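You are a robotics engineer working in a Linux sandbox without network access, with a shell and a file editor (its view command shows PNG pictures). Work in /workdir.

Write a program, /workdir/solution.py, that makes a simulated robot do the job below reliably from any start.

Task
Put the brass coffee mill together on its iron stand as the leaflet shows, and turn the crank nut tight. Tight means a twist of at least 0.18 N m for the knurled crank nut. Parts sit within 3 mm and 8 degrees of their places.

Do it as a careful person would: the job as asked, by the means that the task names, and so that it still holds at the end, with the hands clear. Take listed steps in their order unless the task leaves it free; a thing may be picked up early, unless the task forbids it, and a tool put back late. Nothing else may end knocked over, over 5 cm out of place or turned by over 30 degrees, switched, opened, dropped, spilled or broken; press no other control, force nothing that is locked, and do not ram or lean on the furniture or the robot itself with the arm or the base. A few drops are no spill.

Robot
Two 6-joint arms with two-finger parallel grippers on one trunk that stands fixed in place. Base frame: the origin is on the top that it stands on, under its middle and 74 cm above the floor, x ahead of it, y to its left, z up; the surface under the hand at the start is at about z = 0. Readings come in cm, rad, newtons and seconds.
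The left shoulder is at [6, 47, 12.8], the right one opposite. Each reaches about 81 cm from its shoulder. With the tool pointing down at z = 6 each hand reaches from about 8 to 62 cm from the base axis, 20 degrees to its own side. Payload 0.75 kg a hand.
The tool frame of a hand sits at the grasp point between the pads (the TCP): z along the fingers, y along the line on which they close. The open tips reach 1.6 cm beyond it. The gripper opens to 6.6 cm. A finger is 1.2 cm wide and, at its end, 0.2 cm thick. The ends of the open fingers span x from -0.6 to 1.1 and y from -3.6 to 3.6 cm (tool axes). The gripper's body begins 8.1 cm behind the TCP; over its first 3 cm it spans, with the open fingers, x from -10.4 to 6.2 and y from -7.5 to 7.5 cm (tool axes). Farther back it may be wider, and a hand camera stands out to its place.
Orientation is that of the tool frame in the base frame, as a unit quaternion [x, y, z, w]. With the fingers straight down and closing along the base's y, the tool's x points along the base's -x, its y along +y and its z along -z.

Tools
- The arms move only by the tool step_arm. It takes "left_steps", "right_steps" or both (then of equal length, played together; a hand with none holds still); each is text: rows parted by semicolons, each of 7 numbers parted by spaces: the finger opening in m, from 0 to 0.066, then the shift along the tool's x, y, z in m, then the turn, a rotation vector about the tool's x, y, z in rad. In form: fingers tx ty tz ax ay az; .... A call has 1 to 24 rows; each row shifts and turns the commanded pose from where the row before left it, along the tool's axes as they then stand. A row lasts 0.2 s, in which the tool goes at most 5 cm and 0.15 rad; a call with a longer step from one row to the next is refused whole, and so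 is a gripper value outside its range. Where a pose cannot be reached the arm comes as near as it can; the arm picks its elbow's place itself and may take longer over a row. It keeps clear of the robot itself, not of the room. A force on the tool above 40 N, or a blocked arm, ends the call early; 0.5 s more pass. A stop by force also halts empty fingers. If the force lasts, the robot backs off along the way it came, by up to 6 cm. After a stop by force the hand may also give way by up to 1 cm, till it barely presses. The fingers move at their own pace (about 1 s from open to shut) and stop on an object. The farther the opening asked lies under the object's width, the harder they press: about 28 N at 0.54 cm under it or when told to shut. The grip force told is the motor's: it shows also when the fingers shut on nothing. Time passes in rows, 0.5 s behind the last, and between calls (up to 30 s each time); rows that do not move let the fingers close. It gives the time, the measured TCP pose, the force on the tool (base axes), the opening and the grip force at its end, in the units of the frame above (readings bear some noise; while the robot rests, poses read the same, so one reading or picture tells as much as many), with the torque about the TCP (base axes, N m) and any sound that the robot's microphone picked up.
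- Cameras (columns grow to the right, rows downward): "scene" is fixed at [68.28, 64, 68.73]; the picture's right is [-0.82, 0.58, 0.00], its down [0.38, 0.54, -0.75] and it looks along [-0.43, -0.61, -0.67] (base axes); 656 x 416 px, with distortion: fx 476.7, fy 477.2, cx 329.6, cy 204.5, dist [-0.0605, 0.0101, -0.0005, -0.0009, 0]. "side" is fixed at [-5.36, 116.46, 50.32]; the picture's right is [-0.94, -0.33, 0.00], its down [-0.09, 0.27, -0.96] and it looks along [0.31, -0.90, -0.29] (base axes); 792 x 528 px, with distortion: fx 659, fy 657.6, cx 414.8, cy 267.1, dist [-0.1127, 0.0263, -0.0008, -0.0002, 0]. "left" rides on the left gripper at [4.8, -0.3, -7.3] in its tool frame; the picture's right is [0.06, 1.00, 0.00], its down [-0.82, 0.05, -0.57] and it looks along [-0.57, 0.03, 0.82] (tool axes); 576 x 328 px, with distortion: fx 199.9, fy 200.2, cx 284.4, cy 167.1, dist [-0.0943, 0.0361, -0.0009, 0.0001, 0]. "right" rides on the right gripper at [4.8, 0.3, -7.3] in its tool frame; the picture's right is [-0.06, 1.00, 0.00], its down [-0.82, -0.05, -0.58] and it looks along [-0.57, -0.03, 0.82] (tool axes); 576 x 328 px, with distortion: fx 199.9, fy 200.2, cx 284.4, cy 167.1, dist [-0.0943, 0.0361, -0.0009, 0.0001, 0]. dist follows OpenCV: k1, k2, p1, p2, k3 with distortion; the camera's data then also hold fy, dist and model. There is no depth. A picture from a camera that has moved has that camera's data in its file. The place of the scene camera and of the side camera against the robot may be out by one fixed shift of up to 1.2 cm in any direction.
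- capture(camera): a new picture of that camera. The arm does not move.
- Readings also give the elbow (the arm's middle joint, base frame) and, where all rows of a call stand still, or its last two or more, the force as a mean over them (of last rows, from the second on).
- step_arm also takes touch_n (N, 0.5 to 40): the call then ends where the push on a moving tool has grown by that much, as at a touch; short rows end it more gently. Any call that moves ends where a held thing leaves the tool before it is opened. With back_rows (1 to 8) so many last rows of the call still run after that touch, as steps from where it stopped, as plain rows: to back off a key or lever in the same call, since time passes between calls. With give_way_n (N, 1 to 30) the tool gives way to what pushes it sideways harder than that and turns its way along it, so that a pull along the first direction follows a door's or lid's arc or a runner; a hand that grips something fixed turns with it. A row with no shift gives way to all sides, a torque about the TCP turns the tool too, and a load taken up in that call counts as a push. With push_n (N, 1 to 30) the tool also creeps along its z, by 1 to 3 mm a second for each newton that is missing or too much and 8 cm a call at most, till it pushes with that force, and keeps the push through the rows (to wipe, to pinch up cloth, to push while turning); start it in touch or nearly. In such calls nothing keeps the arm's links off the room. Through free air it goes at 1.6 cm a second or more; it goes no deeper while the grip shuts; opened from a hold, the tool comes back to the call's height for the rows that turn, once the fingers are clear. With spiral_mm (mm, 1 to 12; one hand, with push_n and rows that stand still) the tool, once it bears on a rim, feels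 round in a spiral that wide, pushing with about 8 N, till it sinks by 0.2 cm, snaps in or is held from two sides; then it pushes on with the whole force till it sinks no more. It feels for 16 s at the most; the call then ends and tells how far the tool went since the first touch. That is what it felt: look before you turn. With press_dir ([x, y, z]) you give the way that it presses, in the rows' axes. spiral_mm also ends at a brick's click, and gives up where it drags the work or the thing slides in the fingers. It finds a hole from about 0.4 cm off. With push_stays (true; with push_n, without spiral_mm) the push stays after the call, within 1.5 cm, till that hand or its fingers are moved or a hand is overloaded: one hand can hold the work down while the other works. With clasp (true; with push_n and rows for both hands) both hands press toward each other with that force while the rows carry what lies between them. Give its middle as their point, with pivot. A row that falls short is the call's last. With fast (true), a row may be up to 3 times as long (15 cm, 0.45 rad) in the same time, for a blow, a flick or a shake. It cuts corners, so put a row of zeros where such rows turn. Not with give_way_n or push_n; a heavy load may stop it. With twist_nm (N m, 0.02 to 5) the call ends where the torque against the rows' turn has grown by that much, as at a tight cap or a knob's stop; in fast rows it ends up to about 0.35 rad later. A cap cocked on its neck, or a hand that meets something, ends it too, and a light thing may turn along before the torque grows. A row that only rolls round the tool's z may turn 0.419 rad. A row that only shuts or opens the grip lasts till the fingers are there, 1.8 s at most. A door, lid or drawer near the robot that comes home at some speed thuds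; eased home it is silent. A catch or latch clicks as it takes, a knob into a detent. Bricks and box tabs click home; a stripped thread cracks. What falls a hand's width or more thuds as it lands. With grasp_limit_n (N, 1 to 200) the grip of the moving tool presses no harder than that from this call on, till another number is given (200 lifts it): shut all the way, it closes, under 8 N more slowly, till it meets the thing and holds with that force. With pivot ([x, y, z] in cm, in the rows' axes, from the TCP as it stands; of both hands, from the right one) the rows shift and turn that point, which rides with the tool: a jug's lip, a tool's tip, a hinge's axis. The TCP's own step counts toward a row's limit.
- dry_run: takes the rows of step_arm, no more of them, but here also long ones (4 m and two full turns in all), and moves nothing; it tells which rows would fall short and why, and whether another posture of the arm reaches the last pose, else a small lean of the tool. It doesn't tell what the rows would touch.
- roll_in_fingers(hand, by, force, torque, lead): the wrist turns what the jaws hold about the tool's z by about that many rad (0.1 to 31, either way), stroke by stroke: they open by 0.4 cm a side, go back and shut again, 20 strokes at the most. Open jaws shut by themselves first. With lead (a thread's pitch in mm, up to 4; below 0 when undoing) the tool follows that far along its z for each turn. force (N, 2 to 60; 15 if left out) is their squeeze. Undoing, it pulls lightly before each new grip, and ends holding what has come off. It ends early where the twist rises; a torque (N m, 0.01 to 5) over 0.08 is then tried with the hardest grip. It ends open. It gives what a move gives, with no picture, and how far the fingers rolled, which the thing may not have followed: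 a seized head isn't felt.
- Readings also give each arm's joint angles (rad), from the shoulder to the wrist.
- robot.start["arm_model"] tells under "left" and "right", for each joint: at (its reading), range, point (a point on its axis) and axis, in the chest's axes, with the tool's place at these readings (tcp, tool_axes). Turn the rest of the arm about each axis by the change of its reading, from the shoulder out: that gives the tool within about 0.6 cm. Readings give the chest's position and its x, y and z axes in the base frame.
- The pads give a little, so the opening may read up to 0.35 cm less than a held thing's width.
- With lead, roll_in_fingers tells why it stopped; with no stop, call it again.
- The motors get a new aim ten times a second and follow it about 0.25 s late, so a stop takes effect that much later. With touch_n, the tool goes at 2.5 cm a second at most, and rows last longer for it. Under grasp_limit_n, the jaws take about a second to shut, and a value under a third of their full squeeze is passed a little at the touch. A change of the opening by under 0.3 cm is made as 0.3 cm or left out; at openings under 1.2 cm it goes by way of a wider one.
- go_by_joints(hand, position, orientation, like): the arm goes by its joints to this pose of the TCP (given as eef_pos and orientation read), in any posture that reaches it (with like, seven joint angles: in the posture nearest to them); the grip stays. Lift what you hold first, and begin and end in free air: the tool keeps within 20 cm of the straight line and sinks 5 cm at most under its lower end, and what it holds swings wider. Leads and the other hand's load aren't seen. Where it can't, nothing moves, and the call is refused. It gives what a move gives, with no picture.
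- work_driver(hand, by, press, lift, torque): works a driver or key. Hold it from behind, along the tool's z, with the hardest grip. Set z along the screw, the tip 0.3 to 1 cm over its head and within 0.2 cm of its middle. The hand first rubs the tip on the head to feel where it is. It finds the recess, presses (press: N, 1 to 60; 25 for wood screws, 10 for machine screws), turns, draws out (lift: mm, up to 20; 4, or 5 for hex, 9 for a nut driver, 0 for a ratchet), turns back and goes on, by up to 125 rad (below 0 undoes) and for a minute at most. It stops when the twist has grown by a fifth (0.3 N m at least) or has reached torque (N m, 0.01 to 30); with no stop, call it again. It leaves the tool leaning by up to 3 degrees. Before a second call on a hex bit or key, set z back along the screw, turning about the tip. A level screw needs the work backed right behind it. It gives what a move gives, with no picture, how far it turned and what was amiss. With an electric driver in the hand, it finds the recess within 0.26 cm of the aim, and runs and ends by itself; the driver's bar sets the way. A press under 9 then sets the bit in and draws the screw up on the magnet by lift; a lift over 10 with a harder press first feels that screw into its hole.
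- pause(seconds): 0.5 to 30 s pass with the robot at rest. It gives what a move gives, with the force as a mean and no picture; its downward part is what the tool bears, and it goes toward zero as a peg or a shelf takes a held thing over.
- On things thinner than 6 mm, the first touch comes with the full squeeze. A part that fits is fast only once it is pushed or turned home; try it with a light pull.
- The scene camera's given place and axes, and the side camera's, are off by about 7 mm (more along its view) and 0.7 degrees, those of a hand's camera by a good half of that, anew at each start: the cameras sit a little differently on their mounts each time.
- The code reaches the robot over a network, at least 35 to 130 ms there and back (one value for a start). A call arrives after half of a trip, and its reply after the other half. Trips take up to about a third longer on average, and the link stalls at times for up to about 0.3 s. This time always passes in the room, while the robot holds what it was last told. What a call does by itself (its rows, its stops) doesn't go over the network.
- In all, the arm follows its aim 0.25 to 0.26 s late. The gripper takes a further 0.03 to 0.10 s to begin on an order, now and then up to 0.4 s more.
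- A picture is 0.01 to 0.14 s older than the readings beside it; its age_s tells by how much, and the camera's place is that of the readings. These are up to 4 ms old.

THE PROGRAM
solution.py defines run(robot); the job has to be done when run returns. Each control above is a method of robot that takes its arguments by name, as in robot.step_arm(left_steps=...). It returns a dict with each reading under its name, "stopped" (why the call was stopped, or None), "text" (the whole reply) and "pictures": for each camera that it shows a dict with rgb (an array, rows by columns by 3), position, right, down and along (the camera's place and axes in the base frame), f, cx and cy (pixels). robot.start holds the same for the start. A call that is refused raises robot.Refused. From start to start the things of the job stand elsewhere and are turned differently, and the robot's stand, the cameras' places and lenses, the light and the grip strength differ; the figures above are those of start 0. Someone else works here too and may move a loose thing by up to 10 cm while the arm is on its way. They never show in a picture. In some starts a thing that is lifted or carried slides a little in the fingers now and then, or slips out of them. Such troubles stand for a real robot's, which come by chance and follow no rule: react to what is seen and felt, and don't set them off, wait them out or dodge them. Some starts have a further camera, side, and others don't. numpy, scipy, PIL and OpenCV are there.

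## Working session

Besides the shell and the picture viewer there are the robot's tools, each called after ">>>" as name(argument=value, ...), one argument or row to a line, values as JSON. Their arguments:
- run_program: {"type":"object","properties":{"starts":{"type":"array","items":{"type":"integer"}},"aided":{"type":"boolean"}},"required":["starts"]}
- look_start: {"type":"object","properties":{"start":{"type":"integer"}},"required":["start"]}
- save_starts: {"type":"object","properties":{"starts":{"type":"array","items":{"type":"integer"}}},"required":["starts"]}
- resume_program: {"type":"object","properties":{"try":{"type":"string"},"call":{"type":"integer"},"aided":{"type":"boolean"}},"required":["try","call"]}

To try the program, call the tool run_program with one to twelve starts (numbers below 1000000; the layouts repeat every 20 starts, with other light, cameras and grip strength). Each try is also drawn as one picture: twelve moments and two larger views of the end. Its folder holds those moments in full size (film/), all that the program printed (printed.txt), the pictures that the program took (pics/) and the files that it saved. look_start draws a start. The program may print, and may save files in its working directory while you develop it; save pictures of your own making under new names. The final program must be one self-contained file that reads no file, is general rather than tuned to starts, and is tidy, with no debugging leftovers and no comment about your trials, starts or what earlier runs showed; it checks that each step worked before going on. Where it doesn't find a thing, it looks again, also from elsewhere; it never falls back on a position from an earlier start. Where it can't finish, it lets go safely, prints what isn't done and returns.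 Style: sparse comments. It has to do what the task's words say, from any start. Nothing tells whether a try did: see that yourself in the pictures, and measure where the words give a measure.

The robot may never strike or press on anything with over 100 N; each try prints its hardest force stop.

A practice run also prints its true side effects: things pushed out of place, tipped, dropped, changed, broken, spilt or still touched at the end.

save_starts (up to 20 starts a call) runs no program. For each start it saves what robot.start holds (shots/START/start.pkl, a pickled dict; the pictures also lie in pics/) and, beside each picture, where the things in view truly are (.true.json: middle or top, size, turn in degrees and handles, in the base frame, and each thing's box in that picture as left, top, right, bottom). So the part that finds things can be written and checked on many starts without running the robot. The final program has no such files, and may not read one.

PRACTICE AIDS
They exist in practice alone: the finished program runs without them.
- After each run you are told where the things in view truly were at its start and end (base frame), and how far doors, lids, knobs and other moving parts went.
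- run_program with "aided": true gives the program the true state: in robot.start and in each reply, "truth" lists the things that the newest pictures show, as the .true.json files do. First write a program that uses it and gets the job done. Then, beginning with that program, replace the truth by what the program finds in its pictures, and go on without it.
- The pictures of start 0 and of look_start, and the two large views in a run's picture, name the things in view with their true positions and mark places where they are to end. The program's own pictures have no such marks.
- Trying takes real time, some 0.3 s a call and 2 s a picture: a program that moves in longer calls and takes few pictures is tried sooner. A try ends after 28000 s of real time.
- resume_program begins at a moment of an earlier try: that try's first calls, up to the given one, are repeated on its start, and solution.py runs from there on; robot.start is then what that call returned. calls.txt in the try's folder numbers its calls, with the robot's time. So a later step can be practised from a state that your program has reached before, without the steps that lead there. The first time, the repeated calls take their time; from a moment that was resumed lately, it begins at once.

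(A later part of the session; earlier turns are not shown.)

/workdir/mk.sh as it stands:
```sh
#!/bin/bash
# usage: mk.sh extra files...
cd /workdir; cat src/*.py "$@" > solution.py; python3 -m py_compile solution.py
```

```bash
cd /workdir && ./mk.sh dev/devlib.py && wc -l src/*.py dev/devlib.py solution.py && python -c "import solution" && cat dev/devlib.py
```

```text
   119 src/a_geom.py
   136 src/b_shapes.py
    48 src/b_sizes.py
   146 src/c_vision.py
   129 src/c_wdetect.py
   275 src/d_arm.py
   112 src/e_map.py
   137 src/f_room.py
   140 src/g_gauge.py
   149 src/h_job.py
   264 src/i_build.py
   185 src/j_nut.py
    83 src/k_run.py
    94 dev/devlib.py
  2017 solution.py
  4034 total

# ---- DEV helpers
import pickle, time, traceback
np.set_printoptions(suppress=True, linewidth=220, precision=2)
NAMES = dict(stand='iron mill stand', cup='brass grounds cup', housing='brass burr housing', spindle='steel burr spindle', ring='steel ring burr', barrel='engraved hopper barrel', bearing='spoked spindle bearing', cover='domed mill cover', crank='brass mill crank', nut='knurled crank nut')
SHORT = {v: k for k, v in NAMES.items()}
LOG, TRUTH, SPY = [], {}, []
class Spy:
    def __init__(s, robot):
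        s.robot, s.start, s.Refused, s.n, s.pics, s.t = robot, robot.start, robot.Refused, 0, 0, 0
        s.note(robot.start); SPY[:] = [s]
    def note(s, r):
        for t in r.get('truth') or []:
            if t['name'] in SHORT: TRUTH[SHORT[t['name']]] = t
    def __getattr__(s, name):
        def call(**kw):
            r = getattr(s.robot, name)(**kw); s.n += 1; s.note(r); s.t = r.get('t', s.t)
            if r.get('stopped'): note('  STOPPED', r['stopped'].replace('; the commanded pose is now the measured one', ''))
            snd = [l for l in r.get('text', '').split('\n') if not l.startswith(('left', 'right', 'chest', 't:', 'taken', 'stops so far')) and l != r.get('stopped')]
            if snd: note('  TEXT', snd)
            if s.n > MAX_CALLS + 100: raise Enough()
            if name == 'capture':
                s.pics += 1; LOG.append(dict(call=s.n, cam=kw['camera'], truth={k: dict(v) for k, v in TRUTH.items()}, fits=[]))
            return r
        return call
def note(*a): print('[%d]' % SPY[0].n if SPY else '', *a)
def tstr(n):
    t = TRUTH.get(n); return '| true %s t%s y%.0f' % (t['centre'], t['tilt'], t['yaw']) if t else ''
def tpose(n, truth=None, axis=UP):
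    t = (truth or TRUTH)[n]; c = np.array(t['centre'], float) - axis * SIZE[n][1] / 2
    R = swing(UP, axis) @ rot_z(t['yaw'] * DEG)
    if n == 'crank': c -= R[:, 0] * 3.6
    return pose(c, R)
def overlay(view, fits):
    if LOG: LOG[-1].update(T=view.T.copy(), hidden=np.packbits(view.hidden > 0.5), fits=[dict(T=f.T, score=f.score, uv=getattr(f, 'uv', np.zeros((0, 2))).astype(np.float32), w=getattr(f, 'w', np.zeros(0)).astype(np.float16)) for f in fits])
def note_map(job, names=None):
    out = []
    for n in names or SHAPES:
        sp = job.map.spots.get(n)
        out.append('%s %s' % (n, 'MISSING' if sp is None else '%.2f%s%s' % (sp.support, ' t%.0f' % (tilt(sp.T) / DEG) if tilt(sp.T) > 0.1 else '', ' e%.1f' % norm(sp.T[:3, 3] - tpose(n, axis=sp.T[:3, 2])[:3, 3]) if n in TRUTH else ' %s' % sp.T[:3, 3].round(0))))
    note('map', ', '.join(out))
def note_grasp(arm, name, G):
    note('grasp miss', inv(arm.tool)[:3, :3] @ (apply(G, PAD) - apply(arm.tool, PAD)))
def note_gauge(g, part, mate, target, height, scores, trust):
    true = ''
    if g.name in TRUTH and mate in TRUTH:
        U = g.room.stack[mate]; m = tpose(mate, axis=U[:3, 2]); t = tpose(g.name, axis=part[:3, 2])[:3, 3] - apply(m, (0, 0, height - U[2, 3]))
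        true = 'true %s t%s/%s' % (t, TRUTH[g.name]['tilt'], TRUTH[mate]['tilt'])
    note('gauge', g.name, mate, part[:3, 3] - target, 't%.1f' % (tilt(part) / DEG), true, (100 * scores).astype(int).tolist(), '' if min(trust) > 0.4 else 'trust %s' % np.array(trust).round(1))
def nut_truth():
    if 'nut' not in TRUTH or 'crank' not in TRUTH: return ''
    return '| n-c %d cr %d t%d %s' % (wrap(TRUTH['nut']['yaw'] - TRUTH['crank']['yaw'], 360), TRUTH['crank']['yaw'], TRUTH['crank']['tilt'], TRUTH['nut']['centre'])
def true_offsets():
    return '| ' + ' '.join('%s %d,%d' % (n[:3], *np.round(10 * (np.array(TRUTH[n]['centre']) - TRUTH['stand']['centre'])[:2])) for n in ('cup', 'housing', 'barrel', 'bearing', 'cover', 'nut') if n in TRUTH)
class Pick(pickle.Pickler):
    def persistent_id(s, o):
        if isinstance(o, Spy): return 'robot'
        if isinstance(o, type) and globals().get(o.__name__) is o and o.__module__ == Job.__module__: return o.__name__
class Unpick(pickle.Unpickler):
    def persistent_load(s, n): return (SPY[0] if SPY else None) if n == 'robot' else globals()[n]
def checkpoint(job, name):
    arms = job.room.arms; keep = [(a.view.img, a.reply) for a in arms]
    for a in arms: a.view.img, a.reply = None, {k: v for k, v in a.reply.items() if k != 'pictures'}
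    with open('state_%s_%d.pkl' % (name, SPY[0].n), 'wb') as f: Pick(f).dump((job, TRUTH, SPY[0].n))
    for a, (i, r) in zip(arms, keep): a.view.img, a.reply = i, r
    note('CHECKPOINT', name, 't %.0f cpu %.0f' % (SPY[0].t, time.process_time()))
MOVES = []
_play = Arm.play
def play(s, aims, **o):
    rec = dict(n=SPY[0].n if SPY else 0, side=s.side, part=s.part, aim0=s.aim.copy(), q0=s.q.copy(), aims=np.array(aims), way=s.way.copy(), opts=o, opening=s.opening)
    try: return _play(s, aims, **o)
    finally: MOVES.append(dict(rec, q=s.q.copy(), stopped=s.reply.get('stopped'), force=s.reply[s.side + '_contact_force'], torque=s.reply[s.side + '_wrist_torque'], width=s.width, tool=s.tool))
Arm.play = play
RESUME, STOP_AT, MAX_CALLS = None, None, 1400
class Enough(BaseException): pass
_checkpoint = checkpoint
def checkpoint(job, name):
    _checkpoint(job, name)
    if name == STOP_AT or SPY[0].n > MAX_CALLS: raise Enough()
_run, _Job = run, Job
def run(robot):
    global Job
    spy = Spy(robot)
    try:
        if RESUME:
            job, truth, spy.n = Unpick(open(RESUME, 'rb')).load(); TRUTH.update(truth)
            Scout.survey = lambda s: None
            _Job.__init__ = lambda s, robot: s.__dict__.update(job.__dict__)
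        _run(spy)
    except Enough: pass
    except Exception: print(traceback.format_exc()[-900:])
    finally:
        pickle.dump(LOG, open('log.pkl', 'wb')); pickle.dump(MOVES, open('moves.pkl', 'wb'))
        print('END calls %d pics %d cpu %.0f' % (spy.n, spy.pics, time.process_time()), ' '.join('%s%s' % (n[:3], TRUTH[n]['centre']) for n in TRUTH if n in ('stand', 'cover', 'nut')))
```

```bash
cd /workdir && cat src/h_job.py src/i_build.py
```

```text
# ---------------------------------------------------------------- finding things

SURE = 0.6


class Scout:
    """Looks over the table with the hands' cameras and keeps the map."""

    def __init__(self, room):
        self.room, self.map, self.lost = room, room.map, {}

    def survey(self):
        arms, views = self.room.arms, []
        for arm in arms:
            arm.opening = 6.6
            arm.follow(arm.line(arm.at_side(20, 36, 24, -10), 3))
        for arm in arms:
            for place in ((20, 36, 22, -10), (34, 28, 22, -10), (28, 12, 22, 0), (14, 20, 22, -5), (24, 22, 21, 22)):
                arm.follow(arm.line(arm.at_side(*place), 3))
                views.append(arm.look())
            arm.find_mount(views[-5:])
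            arm.follow(arm.line(arm.at_side(20, 38, 26, 0), 3))
        for view in views:
            self.map.sightings += detect(view, list(SHAPES))
        for doubt in (2.5, 1.0):
            self.map.identify(['stand'], doubt)
        for doubt in (1.0, 0.6, 0.4, 0.4):
            self.map.identify(list(SHAPES), doubt)
        for view in views:
            view.T = view.arm.camera(view.q)
        self.room.board = find_board(views)
        note_map(self)  # DEV
        self.search(list(SHAPES), views)

    def worth(self, view, P):
        """How well a picture shows each of these points: near, aslant, and not behind a tall part."""
        eye = view.T[:3, 3]
        far = np.linalg.norm(P - eye, axis=1)
        slant = np.arccos((eye[2] - P[:, 2]) / far) / DEG
        worth = view.shows(view.project(P)) * np.minimum(1, (24 / far) ** 2)
        for name, T in self.room.things().items():
            if name in self.room.stack or name == 'barrel':
                radius, height = SIZE[name]
                block = Box(T[:3, 3] - (radius, radius, 0), T[:3, 3] + (radius, radius, height))
                worth *= (block.hits(eye, P - eye)[:, 0] > 1) | (block.distance(P) < 0)
        return worth * np.interp(slant, (5, 25, 52, 62), (0.2, 1, 1, 0))

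    def search(self, names, views=()):
        """Looks from further places until these parts are found for sure."""
        views, grid = list(views), table_grid(3, 2.5).reshape(-1, 3)
        x, y, _ = apply(inv(self.room.board), grid).T
        likely = np.exp(-np.maximum(outside(np.abs(x) - 15, np.abs(y) - 30), 0) / 6) * (x < 17)
        for near in [self.lost[name] for name in names if name in self.lost]:
            likely = likely * 0.1 + np.exp(-(np.linalg.norm((grid - near)[:, :2], axis=1) / 13) ** 2) * (x < 17)
        for looks in range(14):
            doubtful = [name for name in names if self.map.support(name) < SURE - 0.02 * looks]
            if not doubtful:
                return
            weak = [self.map.spots[name] for name in doubtful if name in self.map.spots]
            belief = np.clip([(spot.support - 0.15) / 0.35 for spot in weak], 0.1, 0.9)
            P = np.vstack([grid, *[apply(spot.T, UP) for spot in weak]])
            seen = sum((self.worth(view, P) for view in views), np.zeros(len(P)))
            unseen = likely * np.exp(-1.5 * seen[:len(grid)])
            interest = np.r_[unseen / unseen.sum() * (len(doubtful) - belief.sum()), belief * 0.6 ** seen[len(grid):]]
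            views.append(self.go_and_see(P, interest, views).look())
            self.map.sightings += detect(views[-1], self.room.loose)
            self.map.identify(self.room.loose)
            note_map(self, doubtful)  # DEV

    def go_and_see(self, P, interest, views):
        """Sends a free hand to where it sees most of what is of interest."""
        room, options = self.room, []
        for arm in [arm for arm in room.arms if not arm.part]:
            view = copy.copy(arm.view)
            for x, y, z, turn in itertools.product(range(4, 45, 8), range(-36, 37, 8), (15, 22), (-50, 0, 50)):
                q = arm.joints(arm.over(np.array([x, y, z]), 5, turn))
                if strain(q) < 2:
                    view.T = arm.camera(q)
                    fresh = min([1] + [norm(view.T[:3, 3] - old.T[:3, 3]) / 12 for old in views])
                    options.append((self.worth(view, P) @ interest * fresh, arm, q))
        for _, arm, q in sorted(options, key=lambda option: -option[0]):
            arm.opening = 6.6
            skin, other = arm.skin(q), arm.other
            if room.distance(skin).min() > 4:
                if room.from_arm(other, other.q, skin).min() < 12:
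                    room.park(other)
                room.go(arm, arm.true_chain(q)[0])
                return arm
        raise Trouble('there is no place to look from')

    def sight(self, arm, name, T, shift, lean):
        """A part's pose from close by."""
        view = arm.look()
        around = [(SHAPES[other], U) for other, U in self.room.things().items()
                  if other != name and norm(U[:3, 3] - T[:3, 3]) < 14]
        found = best_fit(view, SHAPES[name], T, spread_of(name, shift, lean, 0.6 * shift), 0.58, others=around)
        overlay(view, [found])  # DEV
        note('sight', name, found.T[:3, 3] - T[:3, 3], 'tilt %.0f score %.2f like %.2f' % (tilt(found.T) / DEG, found.score, likeness(view, name, found)))  # DEV
        if found.score < 0.45:
            raise Lost(name, T[:3, 3])
        return self.room.surfaced(found.T, view.T[:3, 3])

    def watch(self, eye, height, busy):
        """Sends the free hand to look at the tower, clear of these postures of the other; says whether it could."""
        room, options = self.room, []
        arm, point = eye.other, apply(room.stand, height * UP)
        across = facing(arm.true_chain(busy[-1])[0])
        for far, lean, turn, above in itertools.product((11.5, 14.5, 18), (35, 45, 55), range(-30, 31, 15), (3, 7)):
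            yaw = eye.azimuth(point) + turn * DEG
            q = eye.joints(pose(point - far * level(yaw) + above * UP, attitude(yaw, lean * DEG)))
            cost = strain(q) + 0.15 * far + 1.5 * abs(np.cos(yaw - across)) + 0.1 * above + 0.02 * abs(lean - 45)
            options.append((cost + min(1, 10 * norm(q - eye.q)), q))
        eye.opening = 6.6
        for cost, q in sorted(options, key=lambda option: option[0]):
            P = eye.skin(q)
            if (cost < np.inf and min(room.distance(P).min(), room.above_floor(P).min()) > MARGIN
                    and all(room.from_arm(arm, posture, P).min() > 4 for posture in [arm.q, *busy])):
                if norm(q - eye.q) > 0.06 or eye.width < 6:
                    room.go(eye, eye.true_chain(q)[0], False)
                return True
        room.park(eye, False)
        return False

    def surround(self, height):
        """Sends both hands to look at the tower."""
        for eye in sorted(self.room.arms, key=lambda arm: norm((arm.tool - self.room.stand)[:2, 3])):
            self.watch(eye, height, [eye.other.q])

    def find_square(self):
        """The turn of the spindle's square, from close pictures that one hand takes from three sides."""
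        arm = min(self.room.arms, key=lambda arm: norm((arm.tool - self.room.stand)[:2, 3]))
        top, yaws = apply(self.room.stand, 17.6 * UP), np.arange(0, 90, 5) * DEG
        square = Shape(Box((-0.34, -0.34, 0), (0.34, 0.34, 0.85), brass=False))
        thread = Lathe([(0, 0.85), (0.29, 0.85), (0.29, 1.55), (0.2, 1.7), (0, 1.7)], brass=False)
        crown = Shape(thread, SHAPES['bearing'].solids[1].moved(-3.2), SHAPES['cover'].solids[0].moved(-2.2))
        scores = np.zeros(len(yaws))
        for turn in (0, -28, 28):
            self.room.go(arm, arm.over(top + 2.5 * UP - level(arm.azimuth(top) + turn * DEG), 20, turn))
            view = arm.look()
            found = best_fit(view, crown, pose(top), spread_of('cover', 0.3, 0.01), others=[(square, pose(top))])
            overlay(view, [found])  # DEV
            top = found.T[:3, 3] if found.score > 0.45 else top
            scores += [fit(view, square, pose(top, rot_z(yaw)), np.array([0.03, 0.03, 0.05, 0.003, 0.003, 0.02]),
                           others=[(Shape(thread), pose(top))], tries=300).score for yaw in yaws]
        scores = sum(weight * np.roll(scores, k) for k, weight in zip(range(-2, 3), (1, 2, 3, 2, 1)))
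        note('square %.0f' % (yaws[scores.argmax()] / DEG), (scores * 100 / 27).astype(int), tstr('spindle'))  # DEV
        return yaws[scores.argmax()]


# ---------------------------------------------------------------- building the mill

class Step:
    """How a part is held and where it goes; heights are those of its foot over the stand's.

    gates lists what it has to be threaded onto: the mate, the height at which they meet, and the aim's allowance."""

    def __init__(self, seat, gates, grip_height, leans, width):
        self.seat, self.gates, self.grip_height, self.leans, self.width = seat, gates, grip_height, leans, width
        self.opening = min(6.6, width + 2.0)
        self.hover = gates[0][1] + 2.5
        self.watch_height = 8.0 if seat < 10 else 18.0


TIP = 19.3
STEPS = {
    'cup': Step(1.4, [('stand', 3.6, 0.25)], 3.4, (20, 10, 30, 40), 5.1),
    'housing': Step(5.4, [('cup', 6.2, 0.25)], 1.8, (20, 10, 30, 40), 5.1),
    'spindle': Step(5.6, [('housing', 6.6, 0.2)], 5.5, (32, 40), 1.0),
    'ring': Step(7.0, [('spindle', TIP, 0.5), ('housing', 8.0, 0.2)], 2.0, (32, 40), 4.4),
    'barrel': Step(8.0, [('spindle', TIP, 0.6), ('ring', 9.4, 0.2)], 5.3, (25, 15, 35, 45), 5.1),
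    'bearing': Step(14.4, [('spindle', TIP, 0.2), ('barrel', 15.0, 0.15)], 2.15, (20, 10, 30, 40), 1.8),
    'cover': Step(15.4, [('spindle', TIP, 0.35), ('bearing', 17.2, 0.2)], 0.0, (15, 5, 25, 35), 5.1),
    'crank': Step(17.6, [('spindle', TIP, 0.15), ('spindle', 18.45, 0.25)], 0.0, (15, 5, 25, 35), 2.1),
    'nut': Step(19.0, [('crank', TIP, 0.15)], 0.85, (10, 0, 20, 30), 2.6),
}
# Where the fingertips press on a part that sits tight: the jaws' opening and the height over its foot.
RIMS = {'cup': (4.5, 4.8), 'housing': (4.5, 2.6), 'ring': (3.6, 2.4), 'barrel': (4.5, 7.0), 'bearing': (4.2, 1.0),
        'cover': (2.6, 1.6)}
OUT_OF_REACH = 30


def grip_pose(name, yaw, lean):
    """The tool's pose in a part's frame, with the fingertips clear of what the part stands on."""
    height = max(STEPS[name].grip_height, 0.12 + 0.5 * np.cos(lean) + 0.55 * np.sin(lean))
    return pose(height * UP, attitude(yaw, lean)) @ pose(-PAD)


class Builder:
    """Takes the parts one by one and puts them on the tower."""

    def __init__(self, scout):
        self.scout, self.room, self.map, self.stack = scout, scout.room, scout.map, scout.room.stack
        self.square = None

    def holding(self, arm, hold, foot, turn=0.0):
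        """The tool's pose that holds a part upright at this point, the crank in line with the spindle's square."""
        yaw = self.square + turn if arm.part == 'crank' else arm.azimuth(foot) - facing(hold[:3, :3].T)
        return pose(foot, rot_z(yaw)) @ inv(hold)

    def postures(self, arm, name, hold):
        """The arm's joint angles as it takes a part down to its seat."""
        heights = np.linspace(STEPS[name].hover, STEPS[name].seat, 3)
        return [arm.joints(self.holding(arm, hold, apply(self.room.stand, h * UP))) for h in heights]

    def placing_cost(self, arm, name, hold):
        return min(OUT_OF_REACH, max(strain(q) for q in self.postures(arm, name, hold)))

    def grip_cost(self, arm, name, G):
        cost = (strain(arm.joints(G)) + strain(arm.joints(backed(G, 6)))) / 2
        if cost < np.inf:
            P = np.vstack([apply(backed(G, d), gripper(STEPS[name].opening).skin) for d in (0, 3, 6)])
            room = self.room.distance(P, [name]).min()
            cost += 1.5 * max(0, 2.2 - room) ** 2 + 40 * max(0, 0.4 - room)
            cost += 30 * max(0, 0.05 - self.room.above_floor(P).min())
        return cost

    def choose_grip(self, name, T):
        """The cost, the arm and the grip that are best for a part that lies at T."""
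        options, leans = [], STEPS[name].leans
        for arm, lean in itertools.product(self.room.arms, leans):
            placing = self.placing_cost(arm, name, inv(grip_pose(name, 0, lean * DEG))) + abs(lean - leans[0]) / 15
            for yaw in range(0, 360, 180 if name == 'crank' else 15):
                grip = grip_pose(name, yaw * DEG, lean * DEG)
                options.append((self.grip_cost(arm, name, T @ grip) + placing, arm, grip))
        return min(options, key=lambda option: option[0])

    def aim_crank(self, arm):
        """Of the four ways that the crank fits, takes one that suits this arm and leaves room for the later steps."""
        options, turner = [], self.room.nearer
        barred = turner.azimuth(self.room.stand[:3, 3]) - np.sign(turner.shoulder[1]) * 80 * DEG
        for self.square in self.square + np.arange(4) * np.pi / 2:
            self.stack['crank'] = pose(STEPS['crank'].seat * UP, rot_z(self.square))
            nut = self.choose_grip('nut', self.map.spots['nut'].T)[0] if 'nut' in self.map.spots else 0
            in_the_way = 10 * max(0, 1.1 - abs(wrap(self.square - barred)))
            options.append((self.placing_cost(arm, 'crank', arm.hold) + min(nut, 20) + in_the_way, self.square))
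            del self.stack['crank']
        self.square = min(options)[1]

    def take(self, name):
        """Picks a part up; returns the arm that holds it."""
        self.scout.search([name])
        if name not in self.map.spots:
            raise Trouble('the %s is nowhere to be seen' % name)
        spot, step = self.map.spots[name], STEPS[name]
        spot.T = self.room.surfaced(spot.T, spot.T[:3, 3] + UP)
        cost, arm, grip = self.choose_grip(name, spot.T)
        note('grip', name, arm.side, 'lean %.0f' % (np.arccos(-grip[2, 2]) / DEG), 'cost %.1f' % cost, arm.joints(spot.T @ grip))  # DEV
        if cost == np.inf:
            raise Trouble('the %s is out of reach' % name)
        busy = [arm.joints(backed(spot.T @ grip, d)) for d in (0, 6)] + self.postures(arm, name, inv(grip))
        self.scout.watch(arm.other, step.watch_height, busy)
        arm.opening = step.opening
        self.room.go(arm, backed(spot.T @ grip, 6))
        flat = spot.floor is not None or name == 'spindle'
        for shift, back in ((0.4, 2.0), (0.2, 0.0)):
            spot.T = self.scout.sight(arm, name, spot.T, shift, 0.015 if flat else shift / 4)
            arm.settle(backed(spot.T @ grip, back), PAD, 0.08 + back / 10, 0.12 + back / 5)
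        note_grasp(arm, name, spot.T @ grip)  # DEV
        arm.jaws(0)
        if abs(arm.width + 0.15 - step.width) > 0.45:
            arm.let_go(step.opening)
            raise Lost(name, spot.T[:3, 3])
        if name == 'spindle' and self.room.holder is None:
            self.room.holder = spot.T
        self.map.vacate(name)
        arm.part, arm.hold, arm.grip_width = name, inv(arm.tool) @ spot.T, arm.width
        arm.follow([arm.nearest(raised(arm.tool, dz)) for dz in (0.8, 1.6, 2.6, 4.0)])
        view = arm.look()
        found = best_fit(view, SHAPES[name], arm.tool @ arm.hold, spread_of(name, 0.2, 0.05), held=True)
        overlay(view, [found])  # DEV
        note('held', name, arm.width, (inv(arm.tool) @ found.T - arm.hold)[:3, 3], 'tilt %.0f score %.2f' % (tilt(found.T) / DEG, found.score), tstr(name))  # DEV
        if found.score > 0.4:
            arm.hold = inv(arm.tool) @ found.T
        if name == 'crank':
            self.aim_crank(arm)
        return arm

    def set_down(self, arm):
        """Puts the held part where both hands can get at it, or the spindle back in its holder."""
        name, room, options = arm.part, self.room, []
        places = apply(room.board, [(x, y, BOARD_TOP) for x in range(-10, 11, 2) for y in range(-24, 25, 2)])
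        for foot in [room.holder[:3, 3]] if name == 'spindle' else places:
            T = pose(foot, rot_z(arm.azimuth(foot) - facing(arm.hold[:3, :3].T)))
            P = apply(T, BULK[name].skin)
            cost = 2 * max(0, 5 - room.distance(P, [name]).min()) + 0.1 * norm(foot[:2] - (25, 0))
            cost += 10 * (room.above_floor(P).max() > SIZE[name][1] + 0.1)
            options.append((cost + min(OUT_OF_REACH, self.grip_cost(arm, name, T @ inv(arm.hold))), T))
        T = min(options, key=lambda option: option[0])[1]
        room.park(arm.other)
        room.go(arm, raised(T, 4) @ inv(arm.hold))
        arm.settle(raised(T, 1.6) @ inv(arm.hold), arm.hold[:3, 3], 0.05, 0.2)
        arm.lower(arm.hold[:3, 3], 2.2)
        self.map.spots[name] = Spot(name, arm.tool @ arm.hold)
        arm.let_go(STEPS[name].opening)

    def align(self, gauge, mate, height, allowance, attempt):
        """Brings the held part over its mate, just above this height; returns the point to aim its foot at."""
        arm = gauge.arm
        aside = level(2.4 * attempt) * 0.03 * attempt * (attempt > 1)
        turn = 7 * DEG * ((attempt + 1) // 2) * (-1) ** attempt
        for tries in range(8):
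            part, target = gauge(arm.tool @ arm.hold, mate, height)
            miss = part[:3, 3] - target - aside
            over = np.clip(miss[2], 0.55, min(0.6 + norm(miss[:2]), 2.0))
            goal = self.holding(arm, arm.hold, target + aside + over * UP, turn)
            skew = norm(rotvec(goal[:3, :3] @ arm.tool[:3, :3].T))
            close = norm(miss[:2]) < allowance + 0.02 * tries and 0.22 < miss[2] < 0.7 + 3 * allowance
            if close and skew < (2.5 + 0.5 * tries) * DEG:
                return target + aside
            if strain(arm.joints(goal)) == np.inf:
                break
            arm.settle(goal, arm.hold[:3, 3], 0.06 + 0.1 * norm(miss[:2]), 0.2 + 0.1 * norm(miss[:2]))
        raise Trouble('the %s cannot be lined up' % gauge.name)

    def thread(self, gauge, gate, end, last):
        """Takes the held part through a gate and down to the height end."""
        arm, (mate, height, allowance) = gauge.arm, gate
        for attempt in range(7):
            mouth = self.align(gauge, mate, height, allowance, attempt)
            foot = height + (arm.tool @ arm.hold)[2, 3] - mouth[2]
            for again in range(3):
                foot -= arm.lower(arm.hold[:3, 3], foot - end, mouth)
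                note('lowered to %.2f of %.2f' % (foot, end))  # DEV
                if foot < end + 0.25 and not last:
                    return
                part, mouth = gauge(arm.tool @ arm.hold, mate, height)
                miss = part[:3, 3] - mouth
                foot = height + miss[2]
                # A part that is well in sinks the rest of the way once the fingers are off it, or is pressed home.
                if (foot < end + 0.3 or again and last) and miss[2] < -0.05 and norm(miss[:2]) < 0.25:
                    return
                if last and attempt > 1 and gauge.name in RIMS and miss[2] < 0.15 and norm(miss[:2]) < 0.12:
                    return
                if miss[2] > -0.25:
                    break
                arm.settle(self.holding(arm, arm.hold, mouth + miss[2] * UP), arm.hold[:3, 3], 0.05, 0.3)
        raise Trouble('the %s does not go on' % gauge.name)

    def put_on(self, arm):
        name, step = arm.part, STEPS[arm.part]
        hover = apply(self.room.stand, step.hover * UP)
        if norm((arm.tool @ arm.hold)[:2, 3] - hover[:2]) > 2:
            self.room.go(arm, self.holding(arm, arm.hold, hover - 4 * level(arm.azimuth(hover))))
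        self.scout.watch(arm.other, step.watch_height, self.postures(arm, name, arm.hold))
        gauge = Gauge(self.room, arm, name)
        ends = [min(low[1] + 0.6, high[1] - 0.5) for high, low in zip(step.gates, step.gates[1:])] + [step.seat]
        try:
            for gate, end in zip(step.gates, ends):
                if end == step.seat or (arm.tool @ arm.hold)[2, 3] - self.room.stand[2, 3] > gate[1] - 0.4:
                    self.thread(gauge, gate, end, end == step.seat)
            part = arm.tool @ arm.hold
        except Lost as lost:
            if lost.name != name:
                raise
            part = pose(apply(gauge.towers[arm], step.seat * UP), (arm.tool @ arm.hold)[:3, :3])
        arm.let_go(step.opening)
        self.check_seat(gauge, part)

    def press_home(self, arm, name, part, force):
        opening, height = RIMS[name]
        top = apply(part, height * UP)
        T = arm.over(top, STEPS[name].leans[0] if name == 'ring' else 15) @ pose(-FINGERTIP)
        arm.jaws(opening)
        arm.follow(arm.line(raised(T, 2)))
        arm.settle(raised(T, 0.9), FINGERTIP, 0.05, 0.2)
        arm.lower(FINGERTIP, 1.2)
        arm.push(force)
        arm.let_go(STEPS[name].opening)

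    def check_seat(self, gauge, part):
        name, step = gauge.name, STEPS[gauge.name]
        for force in (22, 30, None):
            part, seat = gauge(part, step.gates[-1][0], step.seat)
            miss = part[:3, 3] - seat
            if gauge.score < 0.42 or miss[2] < -0.45:
                raise Lost(name, seat)
            if not (force and name in RIMS and miss[2] > 0.25 and norm(miss[:2]) < 0.35 and tilt(part) < 9 * DEG):
                break
            self.press_home(gauge.arm, name, part, force)
            part = raised(part, -miss[2] / 2)
        if norm(miss[:2]) > 0.35 or miss[2] > 0.4 or tilt(part) > (14 if name in ('crank', 'nut') else 6) * DEG:
            self.map.spots[name] = Spot(name, part)
            raise Trouble('the %s is not on its seat' % name)
        self.stack[name] = pose([*(inv(gauge.tower) @ part)[:2, 3], step.seat], part[:3, :3])

    def is_on(self, name):
        """Whether a part that was lost sight of at the tower sits in its place after all."""
        room, step = self.room, STEPS[name]
        if name in self.map.spots or norm((self.scout.lost.get(name, np.zeros(3)) - room.stand[:3, 3])[:2]) > 3:
            return False
        self.scout.surround(step.watch_height)
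        try:
            self.check_seat(Gauge(room, room.nearer, name), room.stand @ pose(step.seat * UP, rot_z(self.square or 0)))
        except Lost as lost:
            if lost.name != name:
                raise
        return name in self.stack

    def add(self, name):
        self.scout.search(['stand'])
        if 'stand' not in self.map.spots:
            raise Trouble('the stand is nowhere to be seen')
        if name == 'crank' and self.square is None:
            self.square = self.scout.find_square()
        arm = next((arm for arm in self.room.arms if arm.part == name), None)
        if arm or not self.is_on(name):
            arm = arm or self.take(name)
            if self.placing_cost(arm, name, arm.hold) == OUT_OF_REACH:
                self.set_down(arm)
                raise Trouble('the %s has to be taken with another grip' % name)
            self.put_on(arm)
```

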